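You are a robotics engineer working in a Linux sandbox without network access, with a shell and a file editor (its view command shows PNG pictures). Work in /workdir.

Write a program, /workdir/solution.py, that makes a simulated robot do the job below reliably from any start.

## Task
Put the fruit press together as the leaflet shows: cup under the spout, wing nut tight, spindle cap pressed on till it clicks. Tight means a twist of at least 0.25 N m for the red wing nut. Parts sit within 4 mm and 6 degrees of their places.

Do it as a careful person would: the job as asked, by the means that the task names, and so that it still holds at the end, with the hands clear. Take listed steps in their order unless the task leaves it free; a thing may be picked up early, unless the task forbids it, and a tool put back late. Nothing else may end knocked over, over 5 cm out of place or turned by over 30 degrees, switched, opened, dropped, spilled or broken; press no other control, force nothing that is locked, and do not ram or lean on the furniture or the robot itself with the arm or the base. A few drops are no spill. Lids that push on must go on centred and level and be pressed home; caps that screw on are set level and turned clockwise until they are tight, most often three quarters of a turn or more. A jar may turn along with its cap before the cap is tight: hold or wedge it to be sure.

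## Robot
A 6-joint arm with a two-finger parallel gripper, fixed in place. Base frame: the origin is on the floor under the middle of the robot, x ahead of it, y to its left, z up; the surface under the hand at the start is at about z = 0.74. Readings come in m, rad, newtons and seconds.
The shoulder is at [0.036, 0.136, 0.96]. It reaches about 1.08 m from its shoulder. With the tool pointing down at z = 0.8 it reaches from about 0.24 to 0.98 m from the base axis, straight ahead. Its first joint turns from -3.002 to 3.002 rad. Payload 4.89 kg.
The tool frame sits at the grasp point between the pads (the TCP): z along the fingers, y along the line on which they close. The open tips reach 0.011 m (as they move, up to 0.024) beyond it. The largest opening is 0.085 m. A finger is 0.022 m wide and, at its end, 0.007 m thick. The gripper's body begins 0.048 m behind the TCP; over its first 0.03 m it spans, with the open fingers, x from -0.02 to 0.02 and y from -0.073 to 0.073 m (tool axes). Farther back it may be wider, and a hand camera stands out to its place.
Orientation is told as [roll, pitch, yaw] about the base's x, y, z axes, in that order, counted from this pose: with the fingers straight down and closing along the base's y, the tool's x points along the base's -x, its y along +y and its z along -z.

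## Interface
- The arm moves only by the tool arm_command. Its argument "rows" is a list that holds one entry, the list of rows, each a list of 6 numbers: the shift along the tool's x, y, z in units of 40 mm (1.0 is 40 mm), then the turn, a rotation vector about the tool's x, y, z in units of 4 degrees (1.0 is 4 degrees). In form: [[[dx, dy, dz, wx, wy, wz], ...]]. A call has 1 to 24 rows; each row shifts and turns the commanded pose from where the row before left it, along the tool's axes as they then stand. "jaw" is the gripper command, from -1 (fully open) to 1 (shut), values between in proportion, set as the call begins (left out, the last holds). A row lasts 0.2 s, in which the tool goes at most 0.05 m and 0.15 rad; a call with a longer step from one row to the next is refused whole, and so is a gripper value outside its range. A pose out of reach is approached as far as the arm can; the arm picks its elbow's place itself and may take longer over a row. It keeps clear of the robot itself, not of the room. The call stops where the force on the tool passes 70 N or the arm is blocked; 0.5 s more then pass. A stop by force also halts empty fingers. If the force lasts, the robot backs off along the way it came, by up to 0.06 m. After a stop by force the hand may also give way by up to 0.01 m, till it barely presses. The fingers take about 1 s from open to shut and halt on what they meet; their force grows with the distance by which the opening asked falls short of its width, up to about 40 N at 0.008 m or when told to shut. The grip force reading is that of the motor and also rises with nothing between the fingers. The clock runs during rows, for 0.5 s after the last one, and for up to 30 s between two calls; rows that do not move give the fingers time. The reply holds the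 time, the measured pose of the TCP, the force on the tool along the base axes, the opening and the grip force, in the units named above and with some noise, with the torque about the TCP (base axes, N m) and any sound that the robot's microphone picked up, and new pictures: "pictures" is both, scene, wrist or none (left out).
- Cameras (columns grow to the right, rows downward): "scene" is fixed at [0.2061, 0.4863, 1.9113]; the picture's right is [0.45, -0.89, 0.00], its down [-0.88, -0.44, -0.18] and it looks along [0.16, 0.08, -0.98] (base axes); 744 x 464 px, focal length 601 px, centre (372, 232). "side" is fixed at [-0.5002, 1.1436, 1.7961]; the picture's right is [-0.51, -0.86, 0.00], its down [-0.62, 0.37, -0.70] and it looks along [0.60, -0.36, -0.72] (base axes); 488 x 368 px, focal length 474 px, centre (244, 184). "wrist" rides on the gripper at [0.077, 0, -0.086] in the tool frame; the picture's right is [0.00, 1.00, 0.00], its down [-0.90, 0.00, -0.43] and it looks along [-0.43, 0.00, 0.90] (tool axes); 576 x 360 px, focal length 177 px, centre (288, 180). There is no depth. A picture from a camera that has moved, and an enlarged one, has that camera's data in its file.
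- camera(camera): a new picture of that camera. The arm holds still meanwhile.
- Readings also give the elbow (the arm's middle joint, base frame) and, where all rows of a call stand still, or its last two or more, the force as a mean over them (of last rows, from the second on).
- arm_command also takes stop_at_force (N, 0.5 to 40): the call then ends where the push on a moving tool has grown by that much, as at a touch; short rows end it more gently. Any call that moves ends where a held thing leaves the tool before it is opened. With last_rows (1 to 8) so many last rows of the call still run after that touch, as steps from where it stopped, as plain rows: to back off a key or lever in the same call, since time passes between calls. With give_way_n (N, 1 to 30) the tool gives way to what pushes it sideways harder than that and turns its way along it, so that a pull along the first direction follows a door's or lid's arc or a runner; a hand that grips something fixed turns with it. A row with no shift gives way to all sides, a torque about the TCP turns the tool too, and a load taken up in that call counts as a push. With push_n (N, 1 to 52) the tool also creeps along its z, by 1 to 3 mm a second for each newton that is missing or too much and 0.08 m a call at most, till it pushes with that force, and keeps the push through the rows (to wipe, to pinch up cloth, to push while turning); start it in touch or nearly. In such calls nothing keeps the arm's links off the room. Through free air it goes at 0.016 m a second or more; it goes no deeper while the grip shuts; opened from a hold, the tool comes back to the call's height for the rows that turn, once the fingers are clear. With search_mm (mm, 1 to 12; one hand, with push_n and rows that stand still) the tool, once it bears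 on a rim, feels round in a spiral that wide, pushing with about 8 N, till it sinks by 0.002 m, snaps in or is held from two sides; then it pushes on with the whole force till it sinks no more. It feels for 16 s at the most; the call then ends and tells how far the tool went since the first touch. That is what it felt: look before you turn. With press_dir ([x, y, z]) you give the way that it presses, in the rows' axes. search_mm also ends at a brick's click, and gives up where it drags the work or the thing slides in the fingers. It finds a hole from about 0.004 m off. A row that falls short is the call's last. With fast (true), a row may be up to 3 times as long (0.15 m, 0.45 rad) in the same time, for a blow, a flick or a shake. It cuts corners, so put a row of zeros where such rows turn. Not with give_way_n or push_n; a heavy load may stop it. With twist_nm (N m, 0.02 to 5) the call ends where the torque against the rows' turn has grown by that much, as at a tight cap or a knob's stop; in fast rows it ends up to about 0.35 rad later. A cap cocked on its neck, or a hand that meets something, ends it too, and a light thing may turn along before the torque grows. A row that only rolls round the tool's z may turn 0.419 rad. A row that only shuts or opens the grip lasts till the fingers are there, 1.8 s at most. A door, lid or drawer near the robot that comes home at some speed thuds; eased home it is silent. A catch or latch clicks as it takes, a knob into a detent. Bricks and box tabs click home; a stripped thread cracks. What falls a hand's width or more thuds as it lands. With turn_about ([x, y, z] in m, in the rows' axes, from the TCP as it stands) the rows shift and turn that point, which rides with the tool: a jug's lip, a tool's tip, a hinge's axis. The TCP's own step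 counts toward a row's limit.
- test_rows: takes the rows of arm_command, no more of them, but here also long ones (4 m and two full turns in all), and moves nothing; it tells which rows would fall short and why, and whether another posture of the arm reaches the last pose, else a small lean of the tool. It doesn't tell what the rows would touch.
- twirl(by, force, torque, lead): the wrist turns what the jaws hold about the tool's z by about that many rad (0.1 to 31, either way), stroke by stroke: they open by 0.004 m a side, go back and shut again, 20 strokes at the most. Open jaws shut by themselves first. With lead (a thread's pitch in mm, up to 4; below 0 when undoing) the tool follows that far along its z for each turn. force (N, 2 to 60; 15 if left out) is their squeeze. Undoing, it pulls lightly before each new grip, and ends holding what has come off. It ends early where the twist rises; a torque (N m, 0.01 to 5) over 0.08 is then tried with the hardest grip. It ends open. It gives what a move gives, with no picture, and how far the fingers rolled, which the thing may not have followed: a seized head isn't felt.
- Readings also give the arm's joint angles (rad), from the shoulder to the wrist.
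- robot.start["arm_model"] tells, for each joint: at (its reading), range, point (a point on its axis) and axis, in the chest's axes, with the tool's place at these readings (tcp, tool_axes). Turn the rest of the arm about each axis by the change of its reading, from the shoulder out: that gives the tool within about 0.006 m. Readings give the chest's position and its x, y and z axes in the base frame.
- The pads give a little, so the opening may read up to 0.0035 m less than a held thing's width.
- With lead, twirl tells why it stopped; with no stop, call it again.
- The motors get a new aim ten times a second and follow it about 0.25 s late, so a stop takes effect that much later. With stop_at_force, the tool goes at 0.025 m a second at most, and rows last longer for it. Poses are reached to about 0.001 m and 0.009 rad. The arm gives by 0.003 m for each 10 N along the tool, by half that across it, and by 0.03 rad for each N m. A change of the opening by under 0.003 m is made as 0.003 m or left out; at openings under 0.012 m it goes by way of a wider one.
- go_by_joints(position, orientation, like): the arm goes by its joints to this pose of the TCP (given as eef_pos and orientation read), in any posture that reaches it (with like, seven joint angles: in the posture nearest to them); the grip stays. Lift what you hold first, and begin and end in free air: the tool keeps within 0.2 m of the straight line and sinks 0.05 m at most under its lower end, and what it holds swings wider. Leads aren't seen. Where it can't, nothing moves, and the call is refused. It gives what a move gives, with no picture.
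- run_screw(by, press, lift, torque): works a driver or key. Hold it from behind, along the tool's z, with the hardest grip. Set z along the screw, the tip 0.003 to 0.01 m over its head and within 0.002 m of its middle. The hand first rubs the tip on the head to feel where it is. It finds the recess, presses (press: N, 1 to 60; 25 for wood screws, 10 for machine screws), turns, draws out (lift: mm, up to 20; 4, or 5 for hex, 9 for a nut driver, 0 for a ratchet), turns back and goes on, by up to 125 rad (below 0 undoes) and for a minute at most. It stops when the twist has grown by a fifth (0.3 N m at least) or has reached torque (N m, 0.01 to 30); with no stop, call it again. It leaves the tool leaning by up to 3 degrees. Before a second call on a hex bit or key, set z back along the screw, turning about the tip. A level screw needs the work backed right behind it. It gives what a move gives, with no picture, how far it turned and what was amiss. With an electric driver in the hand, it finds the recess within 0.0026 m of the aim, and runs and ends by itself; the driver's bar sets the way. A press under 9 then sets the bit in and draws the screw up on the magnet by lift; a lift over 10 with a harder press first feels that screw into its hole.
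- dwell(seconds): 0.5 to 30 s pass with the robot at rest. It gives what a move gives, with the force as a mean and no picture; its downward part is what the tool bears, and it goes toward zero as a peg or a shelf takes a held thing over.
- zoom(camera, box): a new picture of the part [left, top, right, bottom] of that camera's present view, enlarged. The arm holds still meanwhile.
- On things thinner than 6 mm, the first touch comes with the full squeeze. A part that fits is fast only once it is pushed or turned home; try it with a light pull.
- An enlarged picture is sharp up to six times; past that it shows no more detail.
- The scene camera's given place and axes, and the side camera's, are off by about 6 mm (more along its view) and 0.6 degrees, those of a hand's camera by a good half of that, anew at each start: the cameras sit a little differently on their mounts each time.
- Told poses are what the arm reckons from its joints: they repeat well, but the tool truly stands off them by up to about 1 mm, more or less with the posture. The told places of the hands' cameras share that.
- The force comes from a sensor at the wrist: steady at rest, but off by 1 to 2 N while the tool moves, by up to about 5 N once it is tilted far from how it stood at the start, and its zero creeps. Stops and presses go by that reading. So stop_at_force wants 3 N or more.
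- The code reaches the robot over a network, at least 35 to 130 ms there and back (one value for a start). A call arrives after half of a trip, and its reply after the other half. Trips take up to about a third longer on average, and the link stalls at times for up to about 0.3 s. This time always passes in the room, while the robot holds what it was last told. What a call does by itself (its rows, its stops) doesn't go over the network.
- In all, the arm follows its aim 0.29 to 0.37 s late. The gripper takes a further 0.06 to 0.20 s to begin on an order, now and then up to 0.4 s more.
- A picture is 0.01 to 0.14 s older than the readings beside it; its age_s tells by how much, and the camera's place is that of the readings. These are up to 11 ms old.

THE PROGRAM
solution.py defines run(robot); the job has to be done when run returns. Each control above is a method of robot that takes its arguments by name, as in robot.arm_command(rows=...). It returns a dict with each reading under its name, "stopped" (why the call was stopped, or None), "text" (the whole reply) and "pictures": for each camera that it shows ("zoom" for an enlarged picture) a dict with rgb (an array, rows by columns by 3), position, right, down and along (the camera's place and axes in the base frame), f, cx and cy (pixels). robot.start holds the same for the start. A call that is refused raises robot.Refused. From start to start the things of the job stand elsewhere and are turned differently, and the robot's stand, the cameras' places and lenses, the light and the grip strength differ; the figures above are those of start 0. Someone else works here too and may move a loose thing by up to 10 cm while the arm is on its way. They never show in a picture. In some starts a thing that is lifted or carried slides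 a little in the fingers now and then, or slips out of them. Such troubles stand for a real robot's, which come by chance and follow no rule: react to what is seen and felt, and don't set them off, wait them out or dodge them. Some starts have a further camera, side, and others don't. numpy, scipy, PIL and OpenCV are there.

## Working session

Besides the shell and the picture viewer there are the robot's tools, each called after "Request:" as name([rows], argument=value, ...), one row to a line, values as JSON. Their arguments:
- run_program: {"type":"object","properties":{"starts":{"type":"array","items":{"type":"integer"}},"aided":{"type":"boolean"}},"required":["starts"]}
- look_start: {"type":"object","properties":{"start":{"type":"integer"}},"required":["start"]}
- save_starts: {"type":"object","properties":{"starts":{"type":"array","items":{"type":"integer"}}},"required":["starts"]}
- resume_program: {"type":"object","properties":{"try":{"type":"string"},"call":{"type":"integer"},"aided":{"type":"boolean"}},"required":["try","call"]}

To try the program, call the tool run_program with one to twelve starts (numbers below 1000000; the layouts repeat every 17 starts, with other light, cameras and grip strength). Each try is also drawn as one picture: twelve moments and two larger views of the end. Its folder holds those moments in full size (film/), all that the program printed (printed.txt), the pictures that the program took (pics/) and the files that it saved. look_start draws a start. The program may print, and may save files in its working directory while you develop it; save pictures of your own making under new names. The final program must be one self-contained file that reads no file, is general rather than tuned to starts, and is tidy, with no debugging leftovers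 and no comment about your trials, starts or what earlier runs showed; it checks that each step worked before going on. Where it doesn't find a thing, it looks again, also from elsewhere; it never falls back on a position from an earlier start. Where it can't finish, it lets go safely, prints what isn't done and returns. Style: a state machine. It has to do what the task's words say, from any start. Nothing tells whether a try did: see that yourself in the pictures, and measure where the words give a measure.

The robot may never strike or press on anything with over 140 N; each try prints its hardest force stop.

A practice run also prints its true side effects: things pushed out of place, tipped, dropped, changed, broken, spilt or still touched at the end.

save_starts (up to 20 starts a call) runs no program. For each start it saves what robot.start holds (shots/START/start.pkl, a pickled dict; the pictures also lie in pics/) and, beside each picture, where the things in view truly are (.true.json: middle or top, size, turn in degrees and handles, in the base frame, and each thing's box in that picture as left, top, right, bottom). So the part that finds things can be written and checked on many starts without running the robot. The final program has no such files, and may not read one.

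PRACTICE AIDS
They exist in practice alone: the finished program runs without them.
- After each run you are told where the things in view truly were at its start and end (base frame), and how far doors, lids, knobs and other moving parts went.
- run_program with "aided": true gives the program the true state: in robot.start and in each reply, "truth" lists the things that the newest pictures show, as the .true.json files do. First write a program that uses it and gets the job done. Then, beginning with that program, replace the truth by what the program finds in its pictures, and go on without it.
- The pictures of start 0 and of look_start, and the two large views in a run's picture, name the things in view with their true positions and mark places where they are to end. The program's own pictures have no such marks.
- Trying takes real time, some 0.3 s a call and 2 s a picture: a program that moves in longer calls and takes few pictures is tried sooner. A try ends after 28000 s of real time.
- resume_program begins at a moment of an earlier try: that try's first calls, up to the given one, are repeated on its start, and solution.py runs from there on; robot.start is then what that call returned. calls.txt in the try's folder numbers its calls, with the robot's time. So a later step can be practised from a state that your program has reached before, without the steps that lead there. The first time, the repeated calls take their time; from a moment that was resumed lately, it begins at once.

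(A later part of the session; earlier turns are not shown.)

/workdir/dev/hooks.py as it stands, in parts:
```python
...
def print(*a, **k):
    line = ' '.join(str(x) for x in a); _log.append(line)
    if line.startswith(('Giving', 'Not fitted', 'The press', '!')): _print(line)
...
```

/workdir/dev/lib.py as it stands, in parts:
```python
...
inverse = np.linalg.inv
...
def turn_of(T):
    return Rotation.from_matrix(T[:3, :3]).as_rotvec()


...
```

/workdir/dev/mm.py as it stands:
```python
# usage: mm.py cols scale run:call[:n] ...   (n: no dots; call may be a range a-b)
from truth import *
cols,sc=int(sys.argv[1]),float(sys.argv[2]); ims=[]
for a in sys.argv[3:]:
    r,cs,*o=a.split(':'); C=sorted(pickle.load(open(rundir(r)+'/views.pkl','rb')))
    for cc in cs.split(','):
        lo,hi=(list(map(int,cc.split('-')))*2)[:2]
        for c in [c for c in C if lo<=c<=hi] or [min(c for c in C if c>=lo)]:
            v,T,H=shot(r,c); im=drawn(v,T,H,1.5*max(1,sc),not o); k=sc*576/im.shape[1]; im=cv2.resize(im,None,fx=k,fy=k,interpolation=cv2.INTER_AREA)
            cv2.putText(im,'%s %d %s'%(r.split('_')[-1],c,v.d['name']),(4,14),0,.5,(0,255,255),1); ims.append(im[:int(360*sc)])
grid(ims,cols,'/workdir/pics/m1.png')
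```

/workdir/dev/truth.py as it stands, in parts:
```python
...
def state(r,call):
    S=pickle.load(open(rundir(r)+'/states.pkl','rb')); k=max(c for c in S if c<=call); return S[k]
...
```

```bash
cd /workdir; for r in 024_start111 024_start113 024_start116 028_start140; do grep -h -A5 'left the tool' runs/$r/log.txt | grep -E 'RETRIEVE|left the|CHOOSE' | cut -c1-170; done; cd dev; cat > _t.py <<'E'
from truth import *
for r,cs in (('024_start111',(296,491)),('024_start113',(373,)),('024_start116',(432,)),('028_start140',(300,)),('028_start137',(47,)),('028_start142',(339,))):
    for c in cs:
        a=state(r,c-1); b=state(r,c+4); A=a['things'][a['part']]; B=b['things'][b['part']]
        print(r,c,A[0],'moved',B[1][:3,3]-A[1][:3,3],'turn',np.degrees(turn_of(B[1]@inverse(A[1]))),'across',(A[1]@a['hold'][0])[:3,1],'pitch',np.degrees(a['hold'][2]), 'tool at loss',state(r,c)['tool'][:3,3]-(A[1]@a['hold'][0])[:3,3])
E
python3 _t.py; cd ..; head -30 runs/028_start139/log.txt | cut -c1-260;  grep -A20 'block 2 CARRY' runs/028_start140/log.txt | cut -c1-160 | head -12
```

```text
   #296 t591.6 z277.3 F [0.6, -0.2, -0.1] M [0.02, 0.08, 0.0] w62.1/0N heard: thud stopped in row 7: the held thing left the tool; the commanded pose is now the measured 
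^board RETRIEVE #297-299 cpu3.3 board:0.57,0.35,0.29,0.21 Tstand(-1.3 1.4 -0.2 1 t0) Tcage(-0.5 0.8 -0.1 -0 t0) Tpan(-2.1 0.4 -0.2 -0 t0)
^board CHOOSE #299-299 cpu0.0 pitch -0 tip [28  0 17] roll 0.5/0.0
   #491 t954.7 z188.3 F [0.2, 0.6, -0.2] M [-0.1, 0.04, -0.03] w24.0/0N stopped in row 4: the held thing left the tool; the commanded pose is now the measured one STOP
wing nut RETRIEVE #492-494 cpu1.0 wing nut:0.63,0.27,0.25,0.25 Tstand(-1.1 1.0 -0.2 1 t0) Tcage(-1.4 0.4 -0.1 -0 t0)
wing nut CHOOSE #494-494 cpu0.1 pitch -0 tip [0. 0. 4.] roll -1.1/0.0
   #373 t703.2 z66.3 F [0.6, -0.1, 0.6] M [-0.02, 0.13, 0.0] w12.9/0N stopped in row 5: the held thing left the tool; the commanded pose is now the measured one STOP
block 2 RETRIEVE #374-376 cpu1.3 block:0.75,0.74,0.74,0.72 Tstand(2.8 -0.3 0.4 -0 t0) Tcage(0.9 -0.9 0.3 0 t0)
block 2 CHOOSE #376-376 cpu0.2 pitch -0 tip [-23   0  18] roll -1.1/0.0
   #432 t840.8 z282.6 F [0.6, -0.9, 0.4] M [0.14, 0.06, -0.02] w12.9/0N heard: thud stopped in row 10: the held thing left the tool; the commanded pose is now the measure
block 2 RETRIEVE #433-440 cpu2.7 block:0.57,0.56,0.53,0.53 Tstand(-0.3 1.3 0.3 0 t0) Tcage(0.0 0.8 0.3 -1 t0)
   #300 t617.4 z277.6 F [-0.4, 0.6, -0.4] M [-0.1, -0.04, -0.05] w13.2/0N heard: thud stopped in row 6: the held thing left the tool; the commanded pose is now the measur
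^board RETRIEVE #301-303 cpu3.7 board:0.56,0.33,0.29,0.22 Tstand(-0.6 -1.6 0.5 -1 t0) Tcage(-1.1 -0.1 0.5 -0 t0) Tpan(-3.5 -2.1 0.5 -0 t0) Tboard(-2.6 0.4 0.0 0 t0)
^board CHOOSE #303-303 cpu0.0 pitch -0 tip [26  0 17] roll -2.9/-0.0
024_start111 296 board moved [ 40.14 -15.23   0.  ] turn [-0.   -0.   66.27] across [-0.03  1.    0.  ] pitch -0.0 tool at loss [  0.62   5.26 243.86]
024_start111 491 wing nut moved [-18.02  -4.56   0.  ] turn [ -0.    -0.   -21.34] across [-0.73 -0.68 -0.  ] pitch -0.0 tool at loss [  0.26   0.64 160.74]
024_start113 373 block moved [ 1.09 -5.55 -0.  ] turn [0.   0.   0.68] across [-0.99  0.16 -0.  ] pitch -0.0 tool at loss [-0.32  1.   24.04]
024_start116 432 block moved [0. 0. 0.] turn [-0.  0. -0.] across [-1.    0.05 -0.  ] pitch -0.0 tool at loss [-27.21 121.13 240.34]
028_start140 300 board moved [-28.83 -11.75  -0.  ] turn [ -0.     0.   -34.12] across [0.73 0.68 0.  ] pitch -0.0 tool at loss [  0.43  -0.73 236.26]
028_start137 47 pan moved [-10.78   0.36   0.  ] turn [-0.    0.   -3.88] across [-0.62 -0.75 -0.25] pitch -0.0 tool at loss [  0.04   0.25 188.22]
028_start142 339 board moved [-2.56 -1.67  4.76] turn [-32.98 116.6  -26.99] across [-0.62  0.79 -0.  ] pitch -0.0 tool at loss [-43.34  32.29 218.75]
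 SURVEY #0-5 cpu30.9 stand:0.65,0.29,0.24,0.20 rack:0.64,0.30,0.29,0.04 leaflet:0.52,0.30,0.29,0.25 pan:0.74,0.60,0.54,0.53 cage:0.38,0.38,0.35,0.35 cup:0.54,0.50,0.14,0.14 plate:0.78,0.78,0.15,0.10 wing nut:0.54,0.49,0.20,0.20 board:0.61,0.61,0.60,0.57 block:
stand 539 667 -177; rack 753 521 -48; leaflet 644 833 32; pan 296 947 -129; cage 227 708 -24; cup 457 434 0; plate 561 323 0; wing nut 285 539 -15; board 715 357 56; board 593 458 30; block 776 275 73; block 665 171 -27; cap 134 950 -0 Tstand(-5.3 -7.8 0.0 -1 
   #6 t36.5 jaw=-1.00 z329.4 F [0.1, 0.8, 0.1] M [-0.11, 0.04, 0.0] w85.2/0N 
 CALIBRATE #5-15 cpu6.2 stand:0.63,0.62,0.56,0.55 cam[2.2 0.4 -4.7 | -0.0 0.4 0.7] stand[544.7 674.9 740.0 | -0.0 -0.0 -176.6] Tstand(0.8 -0.1 -0.0 -1 t0)
~stand CHOOSE #15-15 cpu0.1 pitch -0 tip [  0.   0. 140.] roll -0.4/2.3
   #16 t63.2 jaw=0.06 z270.1 F [0.0, -0.1, 0.3] M [0.0, 0.01, 0.02] w40.0/0N 
~stand APPROACH #15-18 cpu3.5 stand:0.54,0.30,0.21,0.19 pan:0.43,0.43,0.42,0.36 cage:0.42,0.42,0.17,0.16 dstand[-11.9 -59.4 0.0 | 0.0 0.0 1.8] dpan[-1.2 1.4 0.0 | -0.0 0.0 -0.7] dcage[-9.8 -4.6 -0.0 | 0.0 -0.0 -1.4] Tstand(0.3 -1.5 -0.0 -1 t0) Tstand(0.3 -1.5 
~stand CHOOSE #18-18 cpu0.1 pitch -0 tip [  0.   0. 140.] roll -0.4/-0.4
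   #19 t72.9 jaw=0.06 z260.8 F [-0.1, 0.2, 0.6] M [-0.03, 0.0, -0.01] w40.0/0N 
~stand APPROACH #18-21 cpu2.5 stand:0.54,0.33,0.21,0.21 pan:0.39,0.39,0.39,0.35 dstand[-5.6 -24.3 0.0 | 0.0 -0.0 -0.4] dpan[-2.1 2.0 0.0 | -0.0 0.0 1.2] Tstand(0.6 0.9 -0.0 -0 t0) Tstand(0.6 0.9 -0.0 -0 t0)
~stand CHOOSE #21-21 cpu0.1 pitch -15 tip [  0.   0. 140.] roll -0.4/-0.4
   #22 t78.0 jaw=0.06 z260.1 F [0.1, -0.1, -0.1] M [0.02, 0.02, 0.0] w40.0/0N 
~stand APPROACH #21-24 cpu1.3 stand:0.52 pan:0.46,0.46,0.46,0.35 dpan[3.5 -2.1 0.0 | -0.0 0.0 -0.9] Tstand(0.6 0.9 -0.0 -0 t0) Tstand(0.6 0.9 -0.0 -0 t0)
~stand AIM #24-26 cpu0.2 stand:0.49 dstand[-0.1 0.0 -0.0 | -0.0 0.0 -0.1] Tstand(0.7 0.9 -0.0 -0 t0) Tstand(0.7 0.9 -0.0 -0 t0)
   #28 t87.0 stop_at_force=4.00 z166.0 F [-0.8, -0.8, 0.5] M [0.1, -0.1, -0.02] w40.0/0N 
   #29 t88.5 jaw=0.84 z166.0 F [1.2, -1.2, 0.6] M [0.09, -0.07, 0.06] w15.2/33N 
~stand GRASP #26-29 cpu0.0
   #30 t94.0 stop_at_force=35.00 z167.2 F [5.5, 4.1, -10.5] M [0.05, 0.07, -0.24] w15.2/33N 
~stand DRAG #29-30 cpu0.0
   #31 t96.2 jaw=0.06 z167.2 F [0.5, 0.0, 0.3] M [0.0, 0.08, 0.01] w40.0/0N 
~stand RELEASE #30-32 cpu0.0
~stand CHECK #32-33 cpu1.2 stand:0.55,0.31,0.22,0.20 dstand[-2.4 -6.2 -0.0 | -0.0 -0.0 -14.2] Tstand(0.7 0.1 -0.0 -0 t0) Tstand(0.7 0.1 -0.0 -0 t0)
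cup CHOOSE #33-33 cpu0.4 pitch -0 tip [ 0.  0. 30.] roll 0.1/-0.5
   #34 t102.2 jaw=-0.78 z261.9 F [-0.3, -0.5, -0.8] M [0.1, -0.05, -0.01] w76.0/0N 
cup APPROACH #33-36 cpu0.9 cup:0.72 plate:0.50,0.50,0.49,0.17 wing nut:0.69 dcup[1.4 2.5 -0.0 | -0.0 0.0 0.0] dplate[0.5 3.4 -0.0 | 0.0 0.0 0.0] dwing nut[2.1 2.7 0.0 | 0.0 0.0 -0.5] Tstand(0.7 0.1 -0.0 -0 t0) Tcup(0.5 0.6 -0.0 -0 t0)
cup AIM #36-38 cpu0.1 cup:0.84 dcup[0.4 0.1 0.0 | 0.0 -0.0 0.0] Tstand(0.7 0.1 -0.0 -0 t0) Tcup(0.9 0.7 -0.0 -0 t0)
   #40 t111.3 stop_at_force=4.00 z49.5 F [-0.2, 0.0, 0.0] M [-0.01, -0.02, 0.01] w76.0/0N 
   #41 t113.5 jaw=-0.19 z49.7 F [-0.3, 0.2, 0.0] M [-0.02, -0.05, 0.01] w56.0/19N 
cup GRASP #38-42 cpu0.0
cup CARRY #42-44 cpu1.0 stand:0.44,0.44,0.39,0.27 dstand[5.9 2.2 -0.0 | 0.0 0.0 -1.2] Tstand(-5.5 -1.2 -0.0 -2 t0) Tcup(2.1 -0.1 -0.3 -0 t0)
block 2 CARRY #397-400 cpu0.4 cage:0.32 dstand[0.7 1.0 0.0 | -0.0 0.0 0.0] dcage[1.0 0.1 0.0 | 0.1 -0.1 0.0] Tstand(0.9 0.7 0.5 -1 t0) Tcage(-1.1 -0.4 0.5 0 t0)
block 2 ALIGN #400-402 cpu0.4 slide[2.1 0.0 0.4 | -0.0 -6.1 0.0] Tstand(0.9 0.7 0.5 -1 t0) Tcage(-1.1 -0.4 0.5 0 t0)
block 2 ALIGN #402-404 cpu0.3 slide[-2.3 -0.0 0.8 | -0.0 6.0 0.0] Tstand(0.9 0.7 0.5 -1 t0) Tcage(-1.1 -0.4 0.5 0 t0)
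block 2 ALIGN #404-406 cpu0.2 slide[2.2 0.0 -0.7 | 0.0 -4.4 0.0] Tstand(0.9 0.7 0.5 -1 t0) Tcage(-1.1 -0.4 0.5 0 t0)
block 2 ALIGN #406-408 cpu0.2 slide[-2.1 -0.0 0.8 | 0.0 4.6 -0.0] Tstand(0.9 0.7 0.5 -1 t0) Tcage(-1.1 -0.4 0.5 0 t0)
block 2 ALIGN #408-410 cpu0.3 slide[2.1 0.0 -0.7 | -0.0 -4.5 0.0] Tstand(0.9 0.7 0.5 -1 t0) Tcage(-1.1 -0.4 0.5 0 t0)
block 2 ALIGN #410-412 cpu0.3 slide[-2.0 -0.0 0.8 | 0.0 4.5 -0.0] Tstand(0.9 0.7 0.5 -1 t0) Tcage(-1.1 -0.4 0.5 0 t0)
block 2 ALIGN #412-414 cpu0.3 slide[2.1 0.0 -0.7 | -0.0 -4.4 0.0] Tstand(0.9 0.7 0.5 -1 t0) Tcage(-1.1 -0.4 0.5 0 t0)
block 2 ALIGN #414-416 cpu0.3 slide[-2.0 -0.0 0.9 | 0.0 4.5 -0.0] Tstand(0.9 0.7 0.5 -1 t0) Tcage(-1.1 -0.4 0.5 0 t0)
block 2 ALIGN #416-418 cpu0.3 slide[2.1 -0.0 -0.7 | -0.0 -4.5 0.0] Tstand(0.9 0.7 0.5 -1 t0) Tcage(-1.1 -0.4 0.5 0 t0)
block 2 ALIGN #418-420 cpu0.3 slide[-2.0 0.0 0.8 | 0.0 4.5 -0.0] Tstand(0.9 0.7 0.5 -1 t0) Tcage(-1.1 -0.4 0.5 0 t0)
block 2 ALIGN #420-422 cpu0.3 slide[2.1 -0.0 -0.7 | -0.0 -4.5 0.0] Tstand(0.9 0.7 0.5 -1 t0) Tcage(-1.1 -0.4 0.5 0 t0)
```

```bash
cd /workdir; sed -n 30,64p runs/028_start139/log.txt | grep -v jaw= | cut -c1-220; cd dev; python3 mm.py 3 0.75 028_start139:33,44-56
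```

```text
cup CARRY #42-44 cpu1.0 stand:0.44,0.44,0.39,0.27 dstand[5.9 2.2 -0.0 | 0.0 0.0 -1.2] Tstand(-5.5 -1.2 -0.0 -2 t0) Tcup(2.1 -0.1 -0.3 -0 t0)
cup CARRY #44-46 cpu0.2 stand:0.55 dstand[-4.0 -1.4 0.0 | -0.0 0.0 1.2] Tstand(-1.3 -0.6 -0.0 -0 t0) Tcup(1.9 0.5 0.0 -0 t0)
cup CARRY #46-49 cpu0.9 stand:0.37,0.37,0.36,0.30 Tstand(-1.3 -0.6 -0.0 -0 t0) Tcup(2.7 1.2 0.0 -0 t0)
cup ALIGN #49-51 cpu1.0 stand:0.50 dstand[-0.6 -0.5 -0.2 | -0.1 -0.3 0.0] slide[0.3 0.1 -0.5 | -0.1 -0.5 -0.0] Tstand(-0.6 -0.2 -0.2 -0 t0) Tcup(1.4 -0.5 0.4 -0 t0)
   #52 t133.0 stop_at_force=5.00 z121.2 F [0.0, -0.5, -0.7] M [0.08, 0.0, 0.0] w56.0/18N 
   #54 t138.4 stop_at_force=5.00 z84.5 F [-0.3, -0.5, -0.6] M [0.06, -0.05, 0.0] w56.0/18N 
   #56 t141.6 stop_at_force=5.00 z66.0 F [0.0, -0.2, 1.1] M [0.06, 0.0, 0.02] w56.0/18N stopped in row 13: touch STOP
   short -0.1 [0.0 0.0 0.0 | 0.0 0.0 0.0]
cup INSERT #51-56 cpu0.1 Tstand(-0.6 -0.2 -0.2 -0 t0) Tcup(0.6 0.2 0.3 -0 t1)
cup RELEASE #56-58 cpu0.0
   check 0.81 [-2.8 -0.9 -0.0 | -0.1 -0.1 -0.0]
cup CHECK #58-59 cpu1.0 cup:0.84,0.84,0.84,0.84 dcup[-2.8 -0.9 -0.0 | -0.1 -0.1 -0.0] Tstand(-0.6 -0.2 -0.2 -0 t0) Tcup(0.8 0.3 0.4 -0 t0)
pan CHOOSE #59-59 cpu0.1 pitch -0 tip [44.61 61.4   6.5 ] roll 0.8/1.1
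pan APPROACH #59-62 cpu0.3 pan:0.63 cap:0.42,0.41,0.36,0.36 dpan[0.7 0.5 0.0 | -0.0 0.0 -0.8] dcap[0.6 -2.9 -0.0 | -0.0 -0.0 -0.0] Tstand(-0.6 -0.2 -0.2 -0 t0) Tpan(0.5 0.9 -0.0 -0 t0)
pan AIM #62-64 cpu0.2 pan:0.56 dpan[0.1 0.0 0.0 | -0.0 0.0 0.3] Tstand(-0.6 -0.2 -0.2 -0 t0) Tpan(0.4 0.8 -0.0 0 t0)
   #66 t157.0 stop_at_force=4.00 z30.4 F [-0.1, -1.0, 0.5] M [0.13, -0.02, 0.0] w22.0/0N 
pan GRASP #64-68 cpu0.0
   centre 0.63 [-0.5 -1.3 0.0 | 0.0 0.0 0.0]
pan CARRY #68-71 cpu0.2 dstand[-0.5 -1.3 0.0 | 0.0 0.0 0.0] Tstand(0.1 1.0 -0.2 -0 t0) Tpan(-0.3 1.2 1.8 -0 t1)
pan ALIGN #71-73 cpu2.4 slide[-0.2 0.0 -1.3 | -0.3 0.2 0.6] Tstand(0.1 1.0 -0.2 -0 t0) Tpan(0.7 0.2 0.8 -0 t0)
   #74 t175.0 stop_at_force=8.00 give_way_n=1.50 z214.4 F [-0.6, 0.1, -2.7] M [-0.17, 0.08, -0.01] w2.8/33N 
   #76 t180.5 stop_at_force=8.00 give_way_n=1.50 z176.5 F [-0.1, -0.3, -2.6] M [-0.16, 0.13, 0.01] w2.8/33N 
   #78 t185.9 stop_at_force=8.00 give_way_n=1.50 z137.4 F [-0.6, -0.6, -2.8] M [-0.08, 0.08, 0.0] w2.8/33N 
   #80 t190.5 stop_at_force=8.00 give_way_n=1.50 z110.4 F [-0.1, -0.1, -1.1] M [-0.21, 0.11, -0.01] w2.8/33N stopped in row 20: touch STOP
   short 1.6 [0.0 0.0 0.0 | 0.0 0.0 0.0]
pan INSERT #73-80 cpu0.1 Tstand(0.1 1.0 -0.2 -0 t0) Tpan(-0.1 0.5 2.1 -0 t1)
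pan RELEASE #80-82 cpu0.0
   check 0.55 [-1.5 -0.4 0.2 | -0.2 0.5 0.3]
pan CHECK #82-83 cpu1.3 pan:0.62,0.62,0.55,0.45 dpan[-1.5 -0.4 0.2 | -0.2 0.5 0.3] Tstand(0.1 1.0 -0.2 -0 t0) Tpan(1.3 0.3 -0.1 -0 t0)
cage CHOOSE #83-83 cpu0.2 pitch -0 tip [62.   0.  52.5] roll -0.0/1.6
```

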